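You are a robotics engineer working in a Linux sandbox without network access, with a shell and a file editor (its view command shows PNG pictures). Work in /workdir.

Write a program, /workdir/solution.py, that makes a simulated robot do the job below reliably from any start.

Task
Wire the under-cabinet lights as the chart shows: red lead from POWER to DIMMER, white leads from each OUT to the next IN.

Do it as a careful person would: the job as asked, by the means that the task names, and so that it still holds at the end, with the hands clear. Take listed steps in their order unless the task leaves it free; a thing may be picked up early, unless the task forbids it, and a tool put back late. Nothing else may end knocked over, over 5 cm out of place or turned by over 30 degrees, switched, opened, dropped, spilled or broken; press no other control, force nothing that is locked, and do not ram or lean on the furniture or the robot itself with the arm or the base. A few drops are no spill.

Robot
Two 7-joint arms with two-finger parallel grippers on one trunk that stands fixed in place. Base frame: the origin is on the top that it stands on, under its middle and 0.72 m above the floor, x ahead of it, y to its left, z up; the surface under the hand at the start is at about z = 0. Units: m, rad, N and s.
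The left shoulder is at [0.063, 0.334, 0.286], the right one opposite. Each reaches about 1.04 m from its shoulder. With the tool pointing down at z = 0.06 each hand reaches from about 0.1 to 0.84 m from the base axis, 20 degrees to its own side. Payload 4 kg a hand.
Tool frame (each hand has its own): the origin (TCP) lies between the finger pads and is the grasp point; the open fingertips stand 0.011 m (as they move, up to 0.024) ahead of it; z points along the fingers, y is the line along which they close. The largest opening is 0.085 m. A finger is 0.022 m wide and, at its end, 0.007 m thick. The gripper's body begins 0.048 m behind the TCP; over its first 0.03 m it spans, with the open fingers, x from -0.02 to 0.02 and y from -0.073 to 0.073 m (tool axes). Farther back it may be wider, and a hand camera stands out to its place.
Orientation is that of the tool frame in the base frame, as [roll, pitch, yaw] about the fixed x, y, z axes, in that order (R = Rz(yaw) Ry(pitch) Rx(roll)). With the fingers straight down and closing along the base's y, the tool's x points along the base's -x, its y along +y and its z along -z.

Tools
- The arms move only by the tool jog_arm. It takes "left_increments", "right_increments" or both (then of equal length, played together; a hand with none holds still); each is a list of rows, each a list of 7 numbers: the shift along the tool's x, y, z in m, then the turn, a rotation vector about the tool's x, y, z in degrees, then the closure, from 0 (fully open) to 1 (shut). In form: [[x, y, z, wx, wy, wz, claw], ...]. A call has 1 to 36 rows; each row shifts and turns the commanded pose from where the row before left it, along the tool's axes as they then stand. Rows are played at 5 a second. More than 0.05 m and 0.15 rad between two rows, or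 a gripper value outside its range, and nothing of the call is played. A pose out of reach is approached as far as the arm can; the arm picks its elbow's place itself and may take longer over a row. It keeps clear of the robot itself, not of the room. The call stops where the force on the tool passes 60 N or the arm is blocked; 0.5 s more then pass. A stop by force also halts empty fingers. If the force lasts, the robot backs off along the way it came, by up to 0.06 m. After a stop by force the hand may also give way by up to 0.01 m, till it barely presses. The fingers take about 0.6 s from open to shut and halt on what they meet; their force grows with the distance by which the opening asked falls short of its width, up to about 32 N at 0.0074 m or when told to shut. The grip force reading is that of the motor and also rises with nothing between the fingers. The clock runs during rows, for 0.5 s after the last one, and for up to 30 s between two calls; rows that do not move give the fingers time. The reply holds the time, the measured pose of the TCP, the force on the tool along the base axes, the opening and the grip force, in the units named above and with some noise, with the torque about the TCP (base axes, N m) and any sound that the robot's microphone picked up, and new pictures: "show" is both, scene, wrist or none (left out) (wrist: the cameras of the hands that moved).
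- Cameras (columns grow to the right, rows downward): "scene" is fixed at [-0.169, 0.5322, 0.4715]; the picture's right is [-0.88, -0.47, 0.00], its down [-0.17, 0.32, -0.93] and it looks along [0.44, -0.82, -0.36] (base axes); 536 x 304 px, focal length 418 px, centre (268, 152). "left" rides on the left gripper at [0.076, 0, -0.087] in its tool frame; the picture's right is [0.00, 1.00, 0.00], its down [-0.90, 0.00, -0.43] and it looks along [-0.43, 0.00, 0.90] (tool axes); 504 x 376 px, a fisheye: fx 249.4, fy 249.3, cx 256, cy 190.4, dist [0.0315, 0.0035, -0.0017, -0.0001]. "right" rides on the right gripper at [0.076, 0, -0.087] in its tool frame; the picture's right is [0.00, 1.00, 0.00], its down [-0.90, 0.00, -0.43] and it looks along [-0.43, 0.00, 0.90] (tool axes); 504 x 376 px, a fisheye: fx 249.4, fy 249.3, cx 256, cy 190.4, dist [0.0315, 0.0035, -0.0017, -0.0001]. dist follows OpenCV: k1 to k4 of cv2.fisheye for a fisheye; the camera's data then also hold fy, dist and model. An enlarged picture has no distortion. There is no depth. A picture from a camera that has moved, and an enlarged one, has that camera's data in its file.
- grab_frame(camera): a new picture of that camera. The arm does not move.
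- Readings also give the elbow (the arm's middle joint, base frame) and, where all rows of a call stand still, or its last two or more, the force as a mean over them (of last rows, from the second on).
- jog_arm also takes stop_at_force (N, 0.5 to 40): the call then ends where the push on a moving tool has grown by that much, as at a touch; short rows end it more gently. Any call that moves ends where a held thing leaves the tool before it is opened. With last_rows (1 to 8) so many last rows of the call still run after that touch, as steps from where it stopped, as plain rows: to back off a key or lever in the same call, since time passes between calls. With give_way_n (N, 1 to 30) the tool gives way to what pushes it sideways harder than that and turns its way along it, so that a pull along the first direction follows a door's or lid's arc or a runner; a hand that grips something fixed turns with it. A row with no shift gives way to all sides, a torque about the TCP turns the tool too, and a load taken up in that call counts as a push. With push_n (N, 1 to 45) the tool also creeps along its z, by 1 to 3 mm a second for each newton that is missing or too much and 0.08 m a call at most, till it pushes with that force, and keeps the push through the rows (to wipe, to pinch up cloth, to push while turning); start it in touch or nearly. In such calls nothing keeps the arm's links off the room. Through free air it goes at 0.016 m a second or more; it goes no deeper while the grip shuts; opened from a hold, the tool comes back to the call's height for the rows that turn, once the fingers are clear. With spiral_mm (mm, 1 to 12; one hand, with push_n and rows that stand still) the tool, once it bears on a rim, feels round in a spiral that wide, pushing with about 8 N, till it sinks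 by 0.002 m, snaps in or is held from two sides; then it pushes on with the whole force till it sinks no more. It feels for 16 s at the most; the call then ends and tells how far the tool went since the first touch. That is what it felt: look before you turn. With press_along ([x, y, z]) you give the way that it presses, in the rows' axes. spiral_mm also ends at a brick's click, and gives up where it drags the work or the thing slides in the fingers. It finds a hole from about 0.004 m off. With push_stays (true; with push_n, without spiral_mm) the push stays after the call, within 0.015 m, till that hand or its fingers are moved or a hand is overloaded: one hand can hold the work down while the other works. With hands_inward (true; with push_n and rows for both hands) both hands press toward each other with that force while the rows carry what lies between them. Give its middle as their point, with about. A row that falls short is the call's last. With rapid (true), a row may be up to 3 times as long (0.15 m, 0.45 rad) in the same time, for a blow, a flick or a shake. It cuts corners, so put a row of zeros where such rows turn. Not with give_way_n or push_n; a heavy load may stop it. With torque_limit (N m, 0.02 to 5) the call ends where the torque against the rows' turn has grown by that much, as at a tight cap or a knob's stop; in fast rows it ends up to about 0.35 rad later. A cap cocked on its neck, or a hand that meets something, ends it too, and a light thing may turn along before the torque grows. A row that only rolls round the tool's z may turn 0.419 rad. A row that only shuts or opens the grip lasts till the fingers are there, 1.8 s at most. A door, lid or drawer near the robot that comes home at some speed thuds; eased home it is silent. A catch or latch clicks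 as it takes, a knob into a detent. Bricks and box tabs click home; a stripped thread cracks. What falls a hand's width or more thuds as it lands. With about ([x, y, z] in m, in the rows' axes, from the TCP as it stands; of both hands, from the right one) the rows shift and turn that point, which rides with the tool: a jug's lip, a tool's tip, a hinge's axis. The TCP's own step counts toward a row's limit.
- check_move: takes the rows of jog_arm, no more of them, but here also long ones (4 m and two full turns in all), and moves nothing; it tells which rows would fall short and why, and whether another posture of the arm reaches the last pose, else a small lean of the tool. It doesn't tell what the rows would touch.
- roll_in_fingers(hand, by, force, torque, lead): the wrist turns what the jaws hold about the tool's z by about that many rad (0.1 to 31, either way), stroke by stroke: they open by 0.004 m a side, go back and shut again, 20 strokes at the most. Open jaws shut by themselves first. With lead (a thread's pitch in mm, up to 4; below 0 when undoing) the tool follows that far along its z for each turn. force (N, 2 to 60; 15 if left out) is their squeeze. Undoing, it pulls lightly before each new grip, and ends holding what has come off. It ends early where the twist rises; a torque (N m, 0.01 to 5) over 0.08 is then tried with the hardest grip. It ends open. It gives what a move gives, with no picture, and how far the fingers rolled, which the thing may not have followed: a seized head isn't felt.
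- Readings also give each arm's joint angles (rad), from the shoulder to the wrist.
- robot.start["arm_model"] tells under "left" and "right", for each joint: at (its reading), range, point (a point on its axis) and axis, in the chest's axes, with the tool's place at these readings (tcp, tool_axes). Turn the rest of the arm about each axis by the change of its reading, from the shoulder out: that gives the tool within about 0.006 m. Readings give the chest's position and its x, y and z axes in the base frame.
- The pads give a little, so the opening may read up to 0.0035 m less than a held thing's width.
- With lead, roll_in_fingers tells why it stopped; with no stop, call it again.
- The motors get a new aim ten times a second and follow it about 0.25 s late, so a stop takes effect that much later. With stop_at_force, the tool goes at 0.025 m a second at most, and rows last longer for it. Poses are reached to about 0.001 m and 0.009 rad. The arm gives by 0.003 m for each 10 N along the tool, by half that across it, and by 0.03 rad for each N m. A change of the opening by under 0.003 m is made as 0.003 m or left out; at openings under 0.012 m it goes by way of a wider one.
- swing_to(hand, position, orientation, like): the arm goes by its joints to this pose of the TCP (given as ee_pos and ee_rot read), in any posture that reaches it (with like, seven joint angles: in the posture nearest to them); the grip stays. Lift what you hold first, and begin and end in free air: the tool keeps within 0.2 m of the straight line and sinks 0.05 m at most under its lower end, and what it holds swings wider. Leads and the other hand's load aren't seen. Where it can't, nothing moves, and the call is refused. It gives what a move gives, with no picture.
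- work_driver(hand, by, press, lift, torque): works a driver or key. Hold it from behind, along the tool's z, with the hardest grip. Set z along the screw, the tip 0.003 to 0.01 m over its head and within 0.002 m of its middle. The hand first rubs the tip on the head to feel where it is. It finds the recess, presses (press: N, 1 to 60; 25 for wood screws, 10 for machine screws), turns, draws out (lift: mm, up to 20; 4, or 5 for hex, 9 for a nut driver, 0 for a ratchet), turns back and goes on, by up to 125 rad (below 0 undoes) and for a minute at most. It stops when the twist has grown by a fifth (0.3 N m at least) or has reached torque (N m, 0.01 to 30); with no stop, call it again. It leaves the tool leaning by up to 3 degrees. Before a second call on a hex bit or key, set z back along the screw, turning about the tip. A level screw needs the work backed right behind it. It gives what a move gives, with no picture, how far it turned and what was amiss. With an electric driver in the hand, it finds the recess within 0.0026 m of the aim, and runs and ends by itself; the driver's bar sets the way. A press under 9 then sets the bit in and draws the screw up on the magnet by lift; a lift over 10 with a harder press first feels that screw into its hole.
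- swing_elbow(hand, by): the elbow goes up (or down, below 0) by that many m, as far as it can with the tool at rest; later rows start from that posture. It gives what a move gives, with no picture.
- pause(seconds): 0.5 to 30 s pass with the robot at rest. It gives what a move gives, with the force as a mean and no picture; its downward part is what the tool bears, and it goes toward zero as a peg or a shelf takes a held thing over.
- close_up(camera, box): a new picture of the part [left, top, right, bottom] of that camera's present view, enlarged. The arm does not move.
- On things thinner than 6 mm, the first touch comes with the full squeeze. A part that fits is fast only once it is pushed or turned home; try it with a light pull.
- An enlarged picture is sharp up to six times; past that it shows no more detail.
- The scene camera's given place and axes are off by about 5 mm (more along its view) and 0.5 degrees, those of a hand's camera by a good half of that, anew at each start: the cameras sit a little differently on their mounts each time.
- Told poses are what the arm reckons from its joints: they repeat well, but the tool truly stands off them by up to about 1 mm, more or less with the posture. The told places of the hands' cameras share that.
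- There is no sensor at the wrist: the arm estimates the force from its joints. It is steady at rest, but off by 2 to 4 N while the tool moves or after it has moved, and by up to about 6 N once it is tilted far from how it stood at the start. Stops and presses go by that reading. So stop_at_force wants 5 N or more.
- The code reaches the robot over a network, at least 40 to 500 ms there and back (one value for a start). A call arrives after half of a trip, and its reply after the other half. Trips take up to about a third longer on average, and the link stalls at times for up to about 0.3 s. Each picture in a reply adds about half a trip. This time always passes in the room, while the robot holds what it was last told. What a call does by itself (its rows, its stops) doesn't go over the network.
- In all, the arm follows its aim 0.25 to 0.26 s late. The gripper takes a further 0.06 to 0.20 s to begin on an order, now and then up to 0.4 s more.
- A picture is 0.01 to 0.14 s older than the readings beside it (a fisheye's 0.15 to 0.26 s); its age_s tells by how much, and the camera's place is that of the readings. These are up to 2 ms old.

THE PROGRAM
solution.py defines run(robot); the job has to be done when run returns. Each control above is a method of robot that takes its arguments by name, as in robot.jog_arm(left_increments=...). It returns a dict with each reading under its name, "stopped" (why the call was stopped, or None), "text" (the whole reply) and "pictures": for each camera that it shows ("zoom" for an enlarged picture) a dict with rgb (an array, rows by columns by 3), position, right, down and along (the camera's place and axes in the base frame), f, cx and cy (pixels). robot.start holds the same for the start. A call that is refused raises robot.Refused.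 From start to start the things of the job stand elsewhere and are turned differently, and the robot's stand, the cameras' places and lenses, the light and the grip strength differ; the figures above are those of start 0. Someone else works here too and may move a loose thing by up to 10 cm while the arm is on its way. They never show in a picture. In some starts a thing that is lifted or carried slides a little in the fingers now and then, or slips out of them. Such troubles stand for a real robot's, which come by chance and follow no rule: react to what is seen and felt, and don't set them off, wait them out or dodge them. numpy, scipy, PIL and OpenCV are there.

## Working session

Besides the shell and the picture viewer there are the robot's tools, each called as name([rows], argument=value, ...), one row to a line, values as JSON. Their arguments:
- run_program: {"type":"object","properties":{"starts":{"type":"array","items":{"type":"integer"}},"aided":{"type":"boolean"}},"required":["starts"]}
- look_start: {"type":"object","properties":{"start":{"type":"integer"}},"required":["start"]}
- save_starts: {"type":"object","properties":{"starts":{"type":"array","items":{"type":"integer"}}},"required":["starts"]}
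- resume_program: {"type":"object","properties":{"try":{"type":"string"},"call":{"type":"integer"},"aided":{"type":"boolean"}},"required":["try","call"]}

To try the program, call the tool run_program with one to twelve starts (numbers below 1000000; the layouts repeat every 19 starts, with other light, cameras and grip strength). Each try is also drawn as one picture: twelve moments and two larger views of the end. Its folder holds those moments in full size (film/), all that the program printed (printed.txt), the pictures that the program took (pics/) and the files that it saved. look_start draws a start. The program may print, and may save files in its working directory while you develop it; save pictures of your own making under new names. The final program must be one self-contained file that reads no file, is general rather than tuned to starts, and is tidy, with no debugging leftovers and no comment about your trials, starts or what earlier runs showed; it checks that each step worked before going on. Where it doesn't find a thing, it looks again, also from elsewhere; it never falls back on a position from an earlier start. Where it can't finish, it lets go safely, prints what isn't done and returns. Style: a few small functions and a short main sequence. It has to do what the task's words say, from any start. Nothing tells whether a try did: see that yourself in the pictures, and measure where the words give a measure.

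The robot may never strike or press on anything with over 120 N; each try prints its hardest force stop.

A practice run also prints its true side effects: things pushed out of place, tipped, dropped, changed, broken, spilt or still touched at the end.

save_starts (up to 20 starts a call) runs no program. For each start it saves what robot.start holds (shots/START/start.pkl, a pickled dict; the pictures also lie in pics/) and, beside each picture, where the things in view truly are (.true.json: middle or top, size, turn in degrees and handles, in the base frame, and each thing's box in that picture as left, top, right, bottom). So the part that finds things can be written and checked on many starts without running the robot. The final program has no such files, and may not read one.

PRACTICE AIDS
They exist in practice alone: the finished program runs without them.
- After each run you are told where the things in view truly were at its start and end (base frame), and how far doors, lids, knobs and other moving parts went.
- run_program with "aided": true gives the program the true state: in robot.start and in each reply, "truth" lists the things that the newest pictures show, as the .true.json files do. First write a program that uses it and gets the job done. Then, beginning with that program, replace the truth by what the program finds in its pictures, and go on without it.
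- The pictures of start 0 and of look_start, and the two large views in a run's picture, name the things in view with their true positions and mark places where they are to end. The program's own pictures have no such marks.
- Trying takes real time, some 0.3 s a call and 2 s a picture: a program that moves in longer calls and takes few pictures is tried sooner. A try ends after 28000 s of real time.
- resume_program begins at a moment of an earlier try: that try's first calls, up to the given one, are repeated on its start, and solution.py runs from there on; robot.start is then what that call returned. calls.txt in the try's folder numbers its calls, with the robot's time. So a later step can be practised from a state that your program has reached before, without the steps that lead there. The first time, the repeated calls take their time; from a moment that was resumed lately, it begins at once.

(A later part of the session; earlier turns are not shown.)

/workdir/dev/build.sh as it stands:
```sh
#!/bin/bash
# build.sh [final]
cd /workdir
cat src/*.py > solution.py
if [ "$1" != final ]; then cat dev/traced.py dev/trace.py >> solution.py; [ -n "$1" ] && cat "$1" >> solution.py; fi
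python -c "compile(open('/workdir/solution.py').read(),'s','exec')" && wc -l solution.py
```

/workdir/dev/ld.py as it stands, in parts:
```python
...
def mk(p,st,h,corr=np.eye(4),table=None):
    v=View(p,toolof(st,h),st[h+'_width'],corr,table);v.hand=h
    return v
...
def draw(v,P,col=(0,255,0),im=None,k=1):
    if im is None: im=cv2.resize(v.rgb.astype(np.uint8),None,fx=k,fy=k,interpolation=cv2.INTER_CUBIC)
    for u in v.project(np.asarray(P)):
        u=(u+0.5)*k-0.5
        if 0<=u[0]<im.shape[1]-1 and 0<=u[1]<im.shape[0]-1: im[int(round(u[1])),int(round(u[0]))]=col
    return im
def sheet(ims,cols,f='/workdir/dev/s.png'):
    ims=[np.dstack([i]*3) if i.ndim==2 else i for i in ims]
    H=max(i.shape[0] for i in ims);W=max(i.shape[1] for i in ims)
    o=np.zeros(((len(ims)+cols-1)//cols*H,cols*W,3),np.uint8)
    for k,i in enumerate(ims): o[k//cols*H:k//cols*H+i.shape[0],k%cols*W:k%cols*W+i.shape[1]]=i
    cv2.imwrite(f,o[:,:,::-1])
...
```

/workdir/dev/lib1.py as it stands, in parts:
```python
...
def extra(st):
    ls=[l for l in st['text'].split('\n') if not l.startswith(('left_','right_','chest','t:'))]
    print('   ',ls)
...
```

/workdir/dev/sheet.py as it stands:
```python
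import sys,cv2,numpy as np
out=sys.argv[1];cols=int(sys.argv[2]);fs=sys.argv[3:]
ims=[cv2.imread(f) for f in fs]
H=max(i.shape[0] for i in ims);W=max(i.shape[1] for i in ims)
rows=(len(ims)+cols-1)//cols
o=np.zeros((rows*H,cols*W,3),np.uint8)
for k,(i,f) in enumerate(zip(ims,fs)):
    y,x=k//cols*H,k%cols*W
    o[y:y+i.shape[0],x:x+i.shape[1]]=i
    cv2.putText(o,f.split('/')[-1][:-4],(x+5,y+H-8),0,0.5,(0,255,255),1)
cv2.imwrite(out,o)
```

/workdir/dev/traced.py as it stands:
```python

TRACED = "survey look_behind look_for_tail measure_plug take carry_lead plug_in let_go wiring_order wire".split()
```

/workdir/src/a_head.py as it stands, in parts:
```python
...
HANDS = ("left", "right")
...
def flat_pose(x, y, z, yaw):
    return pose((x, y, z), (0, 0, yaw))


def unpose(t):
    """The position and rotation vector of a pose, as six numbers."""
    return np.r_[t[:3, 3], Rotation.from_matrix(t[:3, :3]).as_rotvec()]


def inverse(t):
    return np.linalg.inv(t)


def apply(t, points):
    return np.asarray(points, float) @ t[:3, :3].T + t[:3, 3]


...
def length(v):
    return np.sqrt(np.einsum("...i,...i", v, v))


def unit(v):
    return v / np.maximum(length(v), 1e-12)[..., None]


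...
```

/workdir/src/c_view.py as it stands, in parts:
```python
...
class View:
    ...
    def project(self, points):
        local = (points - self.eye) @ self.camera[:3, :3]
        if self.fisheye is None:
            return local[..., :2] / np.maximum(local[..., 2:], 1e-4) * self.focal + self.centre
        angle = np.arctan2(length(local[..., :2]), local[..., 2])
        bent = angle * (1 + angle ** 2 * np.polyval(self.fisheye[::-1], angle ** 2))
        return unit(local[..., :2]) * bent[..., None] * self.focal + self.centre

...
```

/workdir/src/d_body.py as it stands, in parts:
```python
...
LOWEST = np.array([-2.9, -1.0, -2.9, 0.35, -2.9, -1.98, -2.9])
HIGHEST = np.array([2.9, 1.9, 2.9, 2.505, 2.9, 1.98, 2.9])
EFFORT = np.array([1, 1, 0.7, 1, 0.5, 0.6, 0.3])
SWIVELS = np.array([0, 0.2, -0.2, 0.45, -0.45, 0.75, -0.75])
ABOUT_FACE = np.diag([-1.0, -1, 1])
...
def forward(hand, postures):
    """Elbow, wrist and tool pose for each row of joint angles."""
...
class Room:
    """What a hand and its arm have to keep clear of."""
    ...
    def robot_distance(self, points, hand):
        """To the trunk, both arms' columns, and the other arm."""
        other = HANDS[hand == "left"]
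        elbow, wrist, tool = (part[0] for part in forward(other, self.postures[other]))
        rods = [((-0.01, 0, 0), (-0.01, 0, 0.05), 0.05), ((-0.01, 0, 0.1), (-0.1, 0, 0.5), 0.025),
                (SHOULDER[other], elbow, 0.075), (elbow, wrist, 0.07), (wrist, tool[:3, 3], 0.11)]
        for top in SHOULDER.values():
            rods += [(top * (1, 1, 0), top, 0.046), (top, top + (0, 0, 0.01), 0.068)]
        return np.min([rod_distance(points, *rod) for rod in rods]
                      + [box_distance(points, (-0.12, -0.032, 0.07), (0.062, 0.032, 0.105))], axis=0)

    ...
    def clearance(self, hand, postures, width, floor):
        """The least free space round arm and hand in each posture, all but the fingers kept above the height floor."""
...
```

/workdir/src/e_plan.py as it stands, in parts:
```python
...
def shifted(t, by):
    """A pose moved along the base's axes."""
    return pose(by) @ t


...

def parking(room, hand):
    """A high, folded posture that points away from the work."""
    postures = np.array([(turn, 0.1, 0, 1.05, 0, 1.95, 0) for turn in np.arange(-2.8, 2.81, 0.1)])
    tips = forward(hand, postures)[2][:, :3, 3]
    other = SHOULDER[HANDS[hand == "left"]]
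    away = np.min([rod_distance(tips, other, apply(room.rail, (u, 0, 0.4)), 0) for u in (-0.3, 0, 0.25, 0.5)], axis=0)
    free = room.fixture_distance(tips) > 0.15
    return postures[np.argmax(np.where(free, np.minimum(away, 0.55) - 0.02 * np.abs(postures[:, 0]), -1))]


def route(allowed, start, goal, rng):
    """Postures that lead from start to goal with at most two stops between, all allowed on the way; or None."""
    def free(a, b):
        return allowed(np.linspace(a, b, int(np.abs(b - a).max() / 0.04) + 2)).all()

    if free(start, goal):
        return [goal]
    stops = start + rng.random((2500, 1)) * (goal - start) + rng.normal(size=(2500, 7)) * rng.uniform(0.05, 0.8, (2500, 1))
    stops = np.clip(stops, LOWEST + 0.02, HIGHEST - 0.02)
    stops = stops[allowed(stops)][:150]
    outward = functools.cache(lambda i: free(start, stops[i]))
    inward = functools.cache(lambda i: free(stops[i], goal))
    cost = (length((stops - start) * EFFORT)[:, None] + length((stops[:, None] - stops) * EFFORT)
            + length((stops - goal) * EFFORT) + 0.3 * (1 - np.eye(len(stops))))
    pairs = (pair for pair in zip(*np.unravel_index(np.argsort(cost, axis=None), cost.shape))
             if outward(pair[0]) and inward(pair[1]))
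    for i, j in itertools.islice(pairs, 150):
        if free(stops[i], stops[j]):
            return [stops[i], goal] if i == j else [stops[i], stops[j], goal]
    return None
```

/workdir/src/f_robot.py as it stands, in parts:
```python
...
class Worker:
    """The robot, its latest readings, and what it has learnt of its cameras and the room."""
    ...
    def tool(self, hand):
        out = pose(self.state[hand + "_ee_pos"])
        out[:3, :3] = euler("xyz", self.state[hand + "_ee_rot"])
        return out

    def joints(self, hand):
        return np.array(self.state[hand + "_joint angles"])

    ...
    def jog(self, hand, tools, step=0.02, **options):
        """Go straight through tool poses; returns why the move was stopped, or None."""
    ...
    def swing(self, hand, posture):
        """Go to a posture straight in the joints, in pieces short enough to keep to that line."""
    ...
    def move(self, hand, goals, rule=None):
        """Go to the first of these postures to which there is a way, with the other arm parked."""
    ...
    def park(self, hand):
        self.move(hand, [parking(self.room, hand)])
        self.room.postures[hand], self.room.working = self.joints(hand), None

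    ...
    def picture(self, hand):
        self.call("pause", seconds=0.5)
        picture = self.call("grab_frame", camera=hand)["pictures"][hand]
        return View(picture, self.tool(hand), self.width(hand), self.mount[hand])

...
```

```bash
cd /workdir && cat > dev/x1.py <<'E'


def run(robot):
    w = Worker(robot)
    w.room = Room(flat_pose(0.407, -0.104, 0, -0.047), {h: w.joints(h) for h in HANDS})
    w.jog("left", [shifted(w.tool("left"), (0, 0, 0.05))])
    w.jog("right", [shifted(w.tool("right"), (0, 0, 0.05))])
    w.swing("left", np.array([0, 0.1, 0, 1.05, 0, 1.95, 1.6]))
    w.room.postures["left"] = w.joints("left")
    cam = inverse(w.lens["right"].tool) @ w.lens["right"].camera
    for p, target in (((0.3, -0.3, 0.75), (-0.15, 0, 0.65)), ((-0.1, -0.55, 0.75), (-0.15, 0, 0.65)), ((0.3, -0.3, 0.95), (0.4, 0.3, 1.4))):
        Q = w.rng.uniform(LOWEST, HIGHEST, (200000, 7)) * (1, 0.6, 0.5, 1, 1, 1, 1)
        e, wr, T = forward("right", Q)
        C = T @ cam
        c = 3 * length(C[:, :3, 3] - p) + length(unit(target - C[:, :3, 3]) - C[:, :3, 2]) + 0.3 * (1 + C[:, 2, 1]) + 0.03 * length(Q - w.joints("right")) + 5 * (e[:, 2] < 0.55)
        Q = Q[np.argsort(c)[:30]]
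        Q = Q[w.room.clearance("right", Q, 0.085, 0.04) > 0.03]
        w.move("right", Q[:3]); w.picture("right")
E
dev/build.sh dev/x1.py
```

```text
1199 solution.py
```

run_program(starts=[12])

```text
start 12: the program crashed; ended at 26 s after 12 calls; force stops 0; side effects: none; picture: runs/012_start12/film.png
truly, at the start (base frame, m): red lead middle [0.754, 0.005, 0.003]; red plug middle [0.622, 0.017, 0.007], turned 54.0 degrees; red plug middle [0.885, -0.006, 0.007], turned 70.0 degrees; white lead middle [0.29, 0.045, 0.005]; white plug middle [0.163, 0.06, 0.007], turned -26.0 degrees; white plug middle [0.418, 0.019, 0.007], turned 0.0 degrees; white lead middle [0.318, 0.043, 0.003]; white plug middle [0.191, 0.005, 0.007], turned -156.0 degrees; white plug middle [0.448, 0.07, 0.007], turned -156.0 degrees; white lead middle [0.71, 0.112, 0.003]; white plug middle [0.58, 0.134, 0.007], turned 59.0 degrees; white plug middle [0.84, 0.091, 0.007], turned 42.0 degrees; wiring chart middle [0.68, 0.28, 0.133], turned 4.0 degrees
truly, at the end (base frame, m): red lead middle [0.754, 0.005, 0.003]; red plug middle [0.622, 0.017, 0.007], turned 54.0 degrees; red plug middle [0.885, -0.006, 0.007], turned 70.0 degrees; white lead middle [0.29, 0.045, 0.005]; white plug middle [0.163, 0.06, 0.007], turned -26.0 degrees; white plug middle [0.418, 0.019, 0.007], turned 0.0 degrees; white lead middle [0.318, 0.043, 0.003]; white plug middle [0.191, 0.005, 0.007], turned -156.0 degrees; white plug middle [0.448, 0.07, 0.007], turned -156.0 degrees; white lead middle [0.71, 0.112, 0.003]; white plug middle [0.58, 0.134, 0.007], turned 59.0 degrees; white plug middle [0.84, 0.091, 0.007], turned 42.0 degrees
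Traceback (most recent call last):
  File "solution.py", line 1199, in run
    w.move("right", Q[:3]); w.picture("right")
    ~~~~~~^^^^^^^^^^^^^^^^
  File "solution.py", line 767, in move
    self.swing(hand, posture)
    ~~~~~~~~~~^^^^^^^^^^^^^^^
  File "solution.py", line 735, in swing
    stopped = self.call("swing_to", hand=hand, position=tool[:3, 3].tolist(), like=like.tolist(),
              ~~~~~~~~~^^^^^^^^^^^^^^^^^^^^^^^^^^^^^^^^^^^^^^^^^^^^^^^^^^^^^^^^^^^^^^^^^^^^^^^^^^
  File "solution.py", line 1082, in _traced
    r = _call(self, name, **kw)
  File "solution.py", line 688, in call
    raise Setback(f"{name} was refused: {refusal}") from None
<run_path>.Setback: swing_to was refused: it found no way there; nothing moved
```

```bash
cd /workdir && cat >> dev/ld.py <<'E'
def loadv(f,table=None):
    d=pickle.load(open(f,'rb'));v=mk(d['p'],d['st'],d['hand'],d['mount'],table);v.d=d;v.name=os.path.basename(f)[:-4];return v
def views_of(run):
    out=[];tab={}
    for f in sorted(glob.glob(f'/workdir/runs/{run}*/v*.pkl'),key=lambda f:int(os.path.basename(f)[1:-4])):
        d=pickle.load(open(f,'rb'));z=d['p'].get('model')!='fisheye'
        try: v=loadv(f,tab.get(d['hand']) if z else None)
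        except Exception: v=loadv(f,np.zeros(3))
        tab[d['hand']]=v.table;out.append(v)
    return out
def label(v,im=None):
    im=v.rgb.astype(np.uint8).copy() if im is None else im
    cv2.putText(im,v.name+' '+(v.d['step'][-1] if v.d['step'] else ''),(5,18),0,0.6,(255,255,0),2);return im
E
cat > dev/t17.py <<'E'
exec(open('/workdir/dev/ld.py').read())
vs=views_of('012');ims=[]
for v in vs:
    print(v.eye)
    ims.append(draw(v,np.linspace((-0.01,0,0.1),(-0.01-0.225,0,1.1),11),k=1.5))
    for z in np.arange(0.1,1.11,0.1): cv2.circle(ims[-1],tuple(int(a*1.5) for a in v.project(np.array([-0.01-0.225*(z-0.1),0,z]))),3,(0,255,0),-1)
sheet(ims,3)
E
python dev/t17.py
```

```text
[ 0.1517 -0.1862  0.8265]
```

View /workdir/dev/s.png

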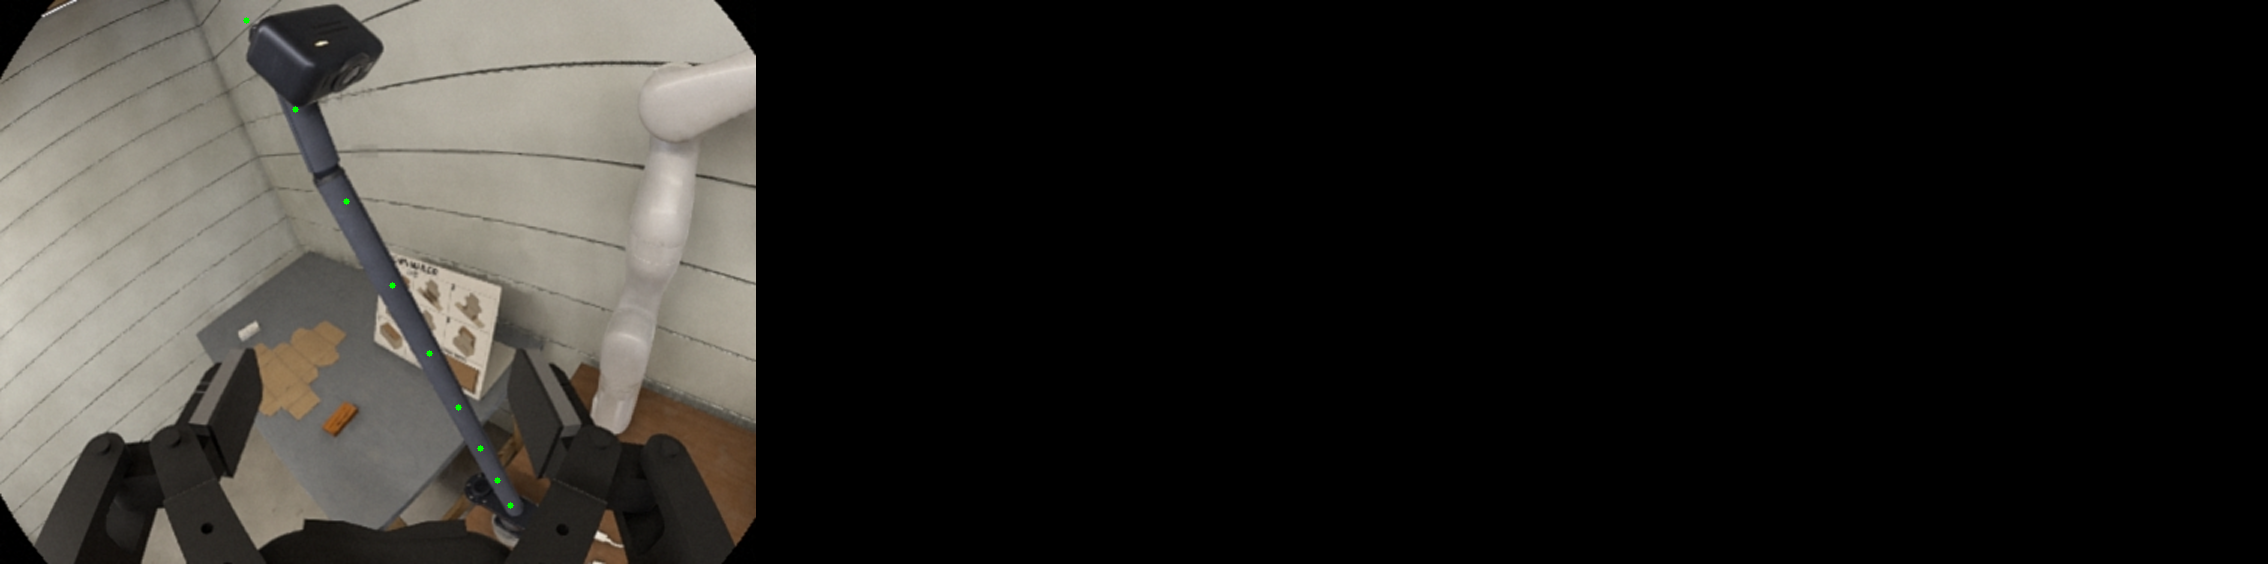

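```bash
cd /workdir
cat > dev/t17.py <<'E'
exec(open('/workdir/dev/ld.py').read())
v=views_of('012')[0]
g=np.array([(x,0,z) for x in np.arange(-0.3,0.1,0.002) for z in np.arange(0,1.2,0.002)]);P=v.project(g)*1.5
for uv in((315,55),(250,45),(380,45),(300,103),(335,8),(470,488)): print(uv,g[np.argmin(length(P-uv))])
E
python dev/t17.py; tail -3 runs/012_start12/log.txt | cut -c1-400
python - <<'E'
s=open('/workdir/src/d_body.py').read()
s=s.replace('((-0.01, 0, 0.1), (-0.1, 0, 0.5), 0.025),','((-0.01, 0, 0.1), (-0.19, 0, 0.9), 0.028),\n                ((-0.18, 0, 0.94), (-0.11, 0, 0.93), 0.08),')
s=s.replace('SWIVELS =','PARKED = np.array([0, 0, 0, 0.5, 0, -0.4, 0])\nSWIVELS =')
open('/workdir/src/d_body.py','w').write(s)
s=open('/workdir/src/e_plan.py').read()
a=s.index('def parking');b=s.index('def route')
open('/workdir/src/e_plan.py','w').write(s[:a]+s[b:])
s=open('/workdir/src/f_robot.py').read()
s=s.replace('[parking(self.room, hand)]','[np.r_[PARKED[:6], 0.5 * self.joints(hand)[6]]]')
open('/workdir/src/f_robot.py','w').write(s)
E
cat > dev/x1.py <<'E'


def run(robot):
    w = Worker(robot)
    w.swing("right", np.array([0, 0, 0, 1.0, 0, 0.2, 0.8])); w.picture("right")
    w.swing("right", np.array([0, 0, 0, 1.1, 0, -1.0, 0.0])); w.picture("right")
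E
dev/build.sh dev/x1.py
```

```text
(315, 55) [-0.108  0.     0.84 ]
(250, 45) [-0.204  0.     0.878]
(380, 45) [-0.036  0.     0.83 ]
(300, 103) [-0.156  0.     0.804]
(335, 8) [-0.066  0.     0.866]
(470, 488) [-0.116  0.     0.048]
10 t23 swing r [0.5966, -0.6179, 0.6861] [0.42, -0.02, 1.05, 1.58, -1.31, 0.31, 0.88] dq 0.08 [-2.4, 2.7, -0.4] 0.0852 
11 t26 swing r [0.1578, -0.9525, 0.6393] [-0.19, 0.22, 1.13, 1.65, -1.43, -0.45, 0.9] dq 0.05 [-2.1, 2.8, -0.9] 0.0852 
12 REFUSED swing_to {'hand': 'right', 'position': [-0.25982102120298345, -0.71120354977452, 0.6650447554128384], 'like': [-0.8048717510841117, 0.46155065854445687, 1.2066404953609067, 1.7253410231339839, -1.5458945933908184, -1.2107452288655136, 0.9175052315156202], 'orientation': [-0.5204082743332502, -1.2108412785127847, 0.5131664360470377]} swing_to was refused: it found no way there; nothing m
1179 solution.py
```

run_program(starts=[12])

```text
start 12: the program crashed; ended at 8 s after 4 calls; force stops 0; side effects: none; picture: runs/013_start12/film.png
truly, at the start (base frame, m): red lead middle [0.754, 0.005, 0.003]; red plug middle [0.622, 0.017, 0.007], turned 54.0 degrees; red plug middle [0.885, -0.006, 0.007], turned 70.0 degrees; white lead middle [0.29, 0.045, 0.005]; white plug middle [0.163, 0.06, 0.007], turned -26.0 degrees; white plug middle [0.418, 0.019, 0.007], turned 0.0 degrees; white lead middle [0.318, 0.043, 0.003]; white plug middle [0.191, 0.005, 0.007], turned -156.0 degrees; white plug middle [0.448, 0.07, 0.007], turned -156.0 degrees; white lead middle [0.71, 0.112, 0.003]; white plug middle [0.58, 0.134, 0.007], turned 59.0 degrees; white plug middle [0.84, 0.091, 0.007], turned 42.0 degrees; wiring chart middle [0.68, 0.28, 0.133], turned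 4.0 degrees
truly, at the end (base frame, m): red lead middle [0.754, 0.005, 0.003]; red plug middle [0.622, 0.017, 0.007], turned 54.0 degrees; red plug middle [0.885, -0.006, 0.007], turned 70.0 degrees; white lead middle [0.29, 0.045, 0.005]; white plug middle [0.163, 0.06, 0.007], turned -26.0 degrees; white plug middle [0.418, 0.019, 0.007], turned 0.0 degrees; white lead middle [0.318, 0.043, 0.003]; white plug middle [0.191, 0.005, 0.007], turned -156.0 degrees; white plug middle [0.448, 0.07, 0.007], turned -156.0 degrees; white lead middle [0.71, 0.112, 0.003]; white plug middle [0.58, 0.134, 0.007], turned 59.0 degrees; white plug middle [0.84, 0.091, 0.007], turned 42.0 degrees; wiring chart middle [0.68, 0.28, 0.133], turned 4.0 degrees
Traceback (most recent call last):
  File "solution.py", line 1178, in run
    w.swing("right", np.array([0, 0, 0, 1.0, 0, 0.2, 0.8])); w.picture("right")
                                                             ~~~~~~~~~^^^^^^^^^
  File "solution.py", line 778, in picture
    return View(picture, self.tool(hand), self.width(hand), self.mount[hand])
  File "solution.py", line 115, in __init__
    self.table = table_colour(self) if table is None else table
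                 ~~~~~~~~~~~~^^^^^^
  File "solution.py", line 176, in table_colour
    warm = logs[:, 0] - logs[:, 2] >= np.percentile(logs[:, 0] - logs[:, 2], 60)
                                      ~~~~~~~~~~~~~^^^^^^^^^^^^^^^^^^^^^^^^^^^^^
IndexError: index -1 is out of bounds for axis 0 with size 0
```

```bash
cd /workdir && python dev/sheet.py dev/s.png 2 $(ls runs/013_start12/pics/*.png | grep -v /000_); cat runs/013_start12/log.txt | cut -c1-200
```

```text
1 t3 swing r [0.6657, -0.1665, 0.5778] [-0.01, 0.17, -0.34, 1.23, 0.11, 0.81, 1.64] dq 0.05 [-0.3, 2.0, 0.4] 0.0852 
2 t6 swing r [0.6129, -0.3304, 0.9885] [0.0, 0.0, 0.0, 1.0, 0.0, 0.2, 0.8] dq 0.16 [-2.5, 3.0, 1.2] 0.0852 
4 grab_frame right
```

View /workdir/dev/s.png

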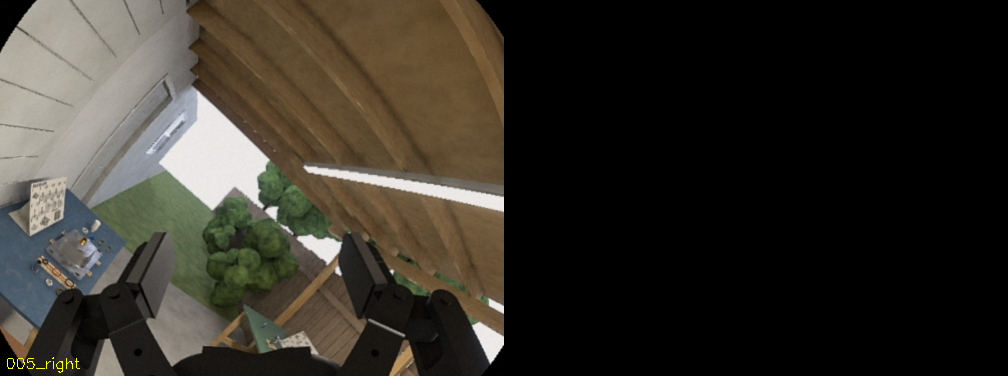

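```bash
cd /workdir && python - <<'E'
s=open('/workdir/src/d_body.py').read()
s=s.replace('((-0.01, 0, 0.1), (-0.19, 0, 0.9), 0.028),\n                ((-0.18, 0, 0.94), (-0.11, 0, 0.93), 0.08),','((-0.01, 0, 0.1), (-0.18, 0, 0.85), 0.028),\n                ((-0.17, 0, 0.86), (-0.09, 0, 0.84), 0.075),')
open('/workdir/src/d_body.py','w').write(s)
E
cat > dev/t17.py <<'E'
exec(open('/workdir/dev/ld.py').read())
v=views_of('013')[0];T=flat_pose(0.407, -0.104, 0, -0.047)
g=apply(T,np.array([(x,0.57,z) for x in np.arange(0,5,0.02) for z in np.arange(0,3,0.01)]));P=v.project(g)
for uv in((190,15),(192,50),(195,85)): print(uv,g[np.argmin(length(P-uv))])
for z in (1.5,1.8):
  g=np.array([(x,y,z) for x in np.arange(0,5,0.02) for y in np.arange(-3,1,0.02)]);P=v.project(g)
  for uv in((305,168),(500,203)): print('lamp',uv,g[np.argmin(length(P-uv))])
E
python dev/t17.py
cat > dev/x1.py <<'E'


def run(robot):
    w = Worker(robot)
    def go(q):
        try: w.swing("right", np.array(q)); print("ok", w.state["right_ee_pos"])
        except Setback as e: print(e, forward("right", np.array(q))[2][0][:3, 3])
    go([-0.8, 0.3, 0, 1.4, 0, 1.44, 0])
    go([-1.6, 0.3, 0, 1.4, 0, 1.44, 0])
    for d in (0.2, 0.3, 0.4, 0.6):
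        r = unpose(inverse(w.tool("right")) @ shifted(w.tool("right"), (-d, 0.1, 0)))
        print(d, robot.check_move(right_increments=[[*map(float, r[:3]), 0, 0, 0, 0]])["text"][:250])
    for a in (-2.0, -2.3, -2.6, -2.85): go([a, 0.3, 0, 1.4, 0, 1.44, 0])
    go([-1.0, 0.3, 0, 1.4, 0, 1.44, 0])
    go([-0.19, 0.22, 1.13, 1.65, -1.43, -0.45, 0.9])
    go([-0.5, 0.34, 1.17, 1.69, -1.49, -0.83, 0.9])
    go([-0.8, 0.46, 1.2, 1.73, -1.55, -1.21, 0.92])
E
dev/build.sh dev/x1.py
```

```text
(190, 15) [2.1918 0.3827 1.68  ]
(192, 50) [2.8511 0.3517 1.69  ]
(195, 85) [4.1896 0.2887 1.73  ]
lamp (305, 168) [ 2.3  -1.04  1.5 ]
lamp (500, 203) [ 0.82 -0.98  1.5 ]
lamp (305, 168) [ 3.38 -1.5   1.8 ]
lamp (500, 203) [ 1.   -1.42  1.8 ]
1190 solution.py
```

run_program(starts=[11])

```text
start 11: the program ran to its end; ended at 42 s after 20 calls; force stops 0; side effects: none; picture: runs/014_start11/film.png
truly, at the start (base frame, m): red lead middle [0.297, -0.322, 0.003]; red plug middle [0.298, -0.19, 0.007], turned -31.0 degrees; red plug middle [0.297, -0.454, 0.007], turned -15.0 degrees; white lead middle [0.266, 0.089, 0.003]; white plug middle [0.242, 0.219, 0.007], turned -11.0 degrees; white plug middle [0.29, -0.041, 0.007], turned -28.0 degrees; white lead middle [0.311, 0.009, 0.003]; white plug middle [0.317, 0.141, 0.007], turned -24.0 degrees; white plug middle [0.306, -0.122, 0.007], turned -41.0 degrees; white lead middle [0.366, -0.253, 0.003]; white plug middle [0.354, -0.122, 0.007], turned -16.0 degrees; white plug middle [0.379, -0.384, 0.007], turned -33.0 degrees; wiring chart middle [0.576, -0.183, 0.133], turned -89.0 degrees
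truly, at the end (base frame, m): red lead middle [0.297, -0.322, 0.003]; red plug middle [0.298, -0.19, 0.007], turned -31.0 degrees; red plug middle [0.297, -0.454, 0.007], turned -15.0 degrees; white lead middle [0.266, 0.089, 0.003]; white plug middle [0.242, 0.219, 0.007], turned -11.0 degrees; white plug middle [0.29, -0.041, 0.007], turned -28.0 degrees; white lead middle [0.311, 0.009, 0.003]; white plug middle [0.317, 0.141, 0.007], turned -24.0 degrees; white plug middle [0.306, -0.122, 0.007], turned -41.0 degrees; white lead middle [0.366, -0.253, 0.003]; white plug middle [0.354, -0.122, 0.007], turned -16.0 degrees; white plug middle [0.379, -0.384, 0.007], turned -33.0 degrees; wiring chart middle [0.576, -0.183, 0.133], turned -89.0 degrees
ok [0.3638, -0.6429, 0.3386]
ok [0.0467, -0.766, 0.3382]
0.2 every row is in reach
0.3 every row is in reach
0.4 every row is in reach
0.6 right hand would fall short: row 1 (row 1: joint 4, 6 at its end (1 is at the shoulder); short by 0.072 m and 0.0 rad; no clear posture reaches the last pose from here; it does with the tool turned by [-0.367, 0.384, 0.0] rad about the base axes)
ok [-0.1218, -0.7266, 0.3386]
ok [-0.2312, -0.6553, 0.3383]
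ok [-0.3131, -0.5558, 0.338]
ok [-0.3576, -0.4556, 0.3378]
ok [0.2955, -0.6958, 0.3381]
ok [0.1598, -0.9531, 0.6409]
ok [-0.1077, -0.8865, 0.6433]
ok [-0.2577, -0.714, 0.6609]
```

```bash
cd /workdir && wc -l src/*.py && cat dev/build.sh dev/trace.py dev/traced.py
```

```text
   72 src/a_head.py
   25 src/b_model.py
  222 src/c_view.py
  135 src/d_body.py
  200 src/e_plan.py
  188 src/f_robot.py
  207 src/g_job.py
 1049 total
#!/bin/bash
# build.sh [final]
cd /workdir
cat src/*.py > solution.py
if [ "$1" != final ]; then cat dev/traced.py dev/trace.py >> solution.py; [ -n "$1" ] && cat "$1" >> solution.py; fi
python -c "compile(open('/workdir/solution.py').read(),'s','exec')" && wc -l solution.py


# ================================================================ development tracing (not part of the final program)
import pickle as _pickle, time as _time, traceback as _traceback
np.set_printoptions(precision=4, suppress=True, linewidth=200)
_log = open("log.txt", "w", buffering=1)
_count = [0]


def _say(*a):
    print(*a, file=_log)


def _short(r):
    return " | ".join(l for l in r["text"].split("\n") if not l.startswith(("left", "right", "chest", "t:")))[:330]


_call = Worker.call


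def _traced(self, name, **kw):
    try:
        r = _call(self, name, **kw)
    except Setback as e:
        _count[0] += 1
        _say(_count[0], "REFUSED", name, kw, e)
        raise
    _count[0] += 1
    h = kw.get("hand") or kw.get("camera") or ("left" if "left_increments" in kw else "right" if "right_increments" in kw else None)
    st = self.state
    if name in ("grab_frame", "close_up"):
        p = r["pictures"]["zoom" if name == "close_up" else h]
        room = self.room
        _pickle.dump(dict(p=p, hand=h, st={k: v for k, v in st.items() if k not in ("pictures", "text")}, mount=self.mount[h],
                          rail=room and room.rail, chart=room and room.chart, plugged=room and set(room.plugged), step=list(_stack)),
                     open(f"v{_count[0]:03d}.pkl", "wb"))
        _say(_count[0], name, h)
    elif name == "swing_to":
        _say(_count[0], f"t{st['t']:.0f} swing", h[0], st[h + "_ee_pos"], np.round(kw["like"], 2).tolist(), "dq", round(float(np.abs(self.joints(h) - kw["like"]).max()), 2), st[h + "_wrist_force"], st[h + "_width"], _short(r))
    elif name == "jog_arm":
        _say(_count[0], f"t{st['t']:.0f} jog", h[0], len(kw[h + "_increments"]), {k: v for k, v in kw.items() if "incr" not in k and k != "press_along"}, st[h + "_ee_pos"], np.round(self.joints(h), 2).tolist(), st[h + "_wrist_force"], st[h + "_width"], _short(r))
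    elif name != "pause":
        _say(_count[0], name, _short(r))
    return r


Worker.call = _traced
_stack = []


def _describe(x):
    if isinstance(x, Plan):
        g = int(np.argmin(np.abs(GRIP_POSES - x.grip).sum((1, 2))))
        return f"[{x.cost:.1f} {x.hand} {x.socket} side{GRIPS[g][0]} lean{np.degrees(GRIPS[g][1]):.0f} roll{np.degrees(x.roll):.0f} plug{_describe(x.plug)}]"
    if isinstance(x, np.ndarray) and x.shape == (4, 4):
        if _worker and _worker[0].room and abs(x[2, 2] - 1) < 0.3:
            y = inverse(_worker[0].room.rail) @ x
            return f"(u{y[0, 3]:.4f} v{y[1, 3]:.4f} z{y[2, 3]:.4f} h{np.degrees(heading(y)):.0f})"
        return str(unpose(x))
    if isinstance(x, (list, tuple)):
        return "[" + " ".join(_describe(y) for y in x[:8]) + "]"
    if isinstance(x, float):
        return f"{x:.2f}"
    return str(x) if isinstance(x, (str, int, bool)) or x is None else "."


_worker = []


def _wrap(name):
    f = globals()[name]

    def g(*a, **k):
        if a and isinstance(a[0], Worker):
            _worker[:] = [a[0]]
        _stack.append(name)
        _say(">>", name, *[_describe(x) for x in a if isinstance(x, (Plan, str, int))])
        t = _time.process_time()
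        try:
            out = f(*a, **k)
        except Setback as e:
            _say("!!", name, e)
            raise
        finally:
            _stack.pop()
        _say("<<", name, _describe(out), f"cpu {_time.process_time() - t:.1f}")
        return out
    globals()[name] = g


for _name in TRACED:
    if _name in globals():
        _wrap(_name)
_adjust = adjust


def adjust(rail, sightings):
    place, mounts = _adjust(rail, sightings)
    _say("   adjust", place[:3, 3], round(np.degrees(heading(place)), 2), [(1000 * unpose(m)).round(1).tolist() for m in mounts.values()],
         "resid", [(1000 * unpose(inverse(place) @ t @ mounts[h] @ inverse(t) @ s)).round(1).tolist() for h, t, s, _ in sightings[-3:]])
    return place, mounts


_fit = fit_outline


def fit_outline(view, image, parts, guess, *a, **k):
    out = _fit(view, image, parts, guess, *a, **k)
    _say("   fit", "modules" if parts is MODULE_PARTS else "plug", round(float(out[2]), 2), (1000 * unpose(inverse(guess) @ out[0])).round(1).tolist())
    return out


_run = run


def run(robot):
    try:
        _run(robot)
    except Exception:
        print(_traceback.format_exc()[-900:])
    w = _worker[0]
    print("END t", w.state["t"], "calls", _count[0], "plugged", w.room and len(w.room.plugged))

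TRACED = "survey look_behind look_for_tail measure_plug take carry_lead plug_in let_go wiring_order wire".split()
```

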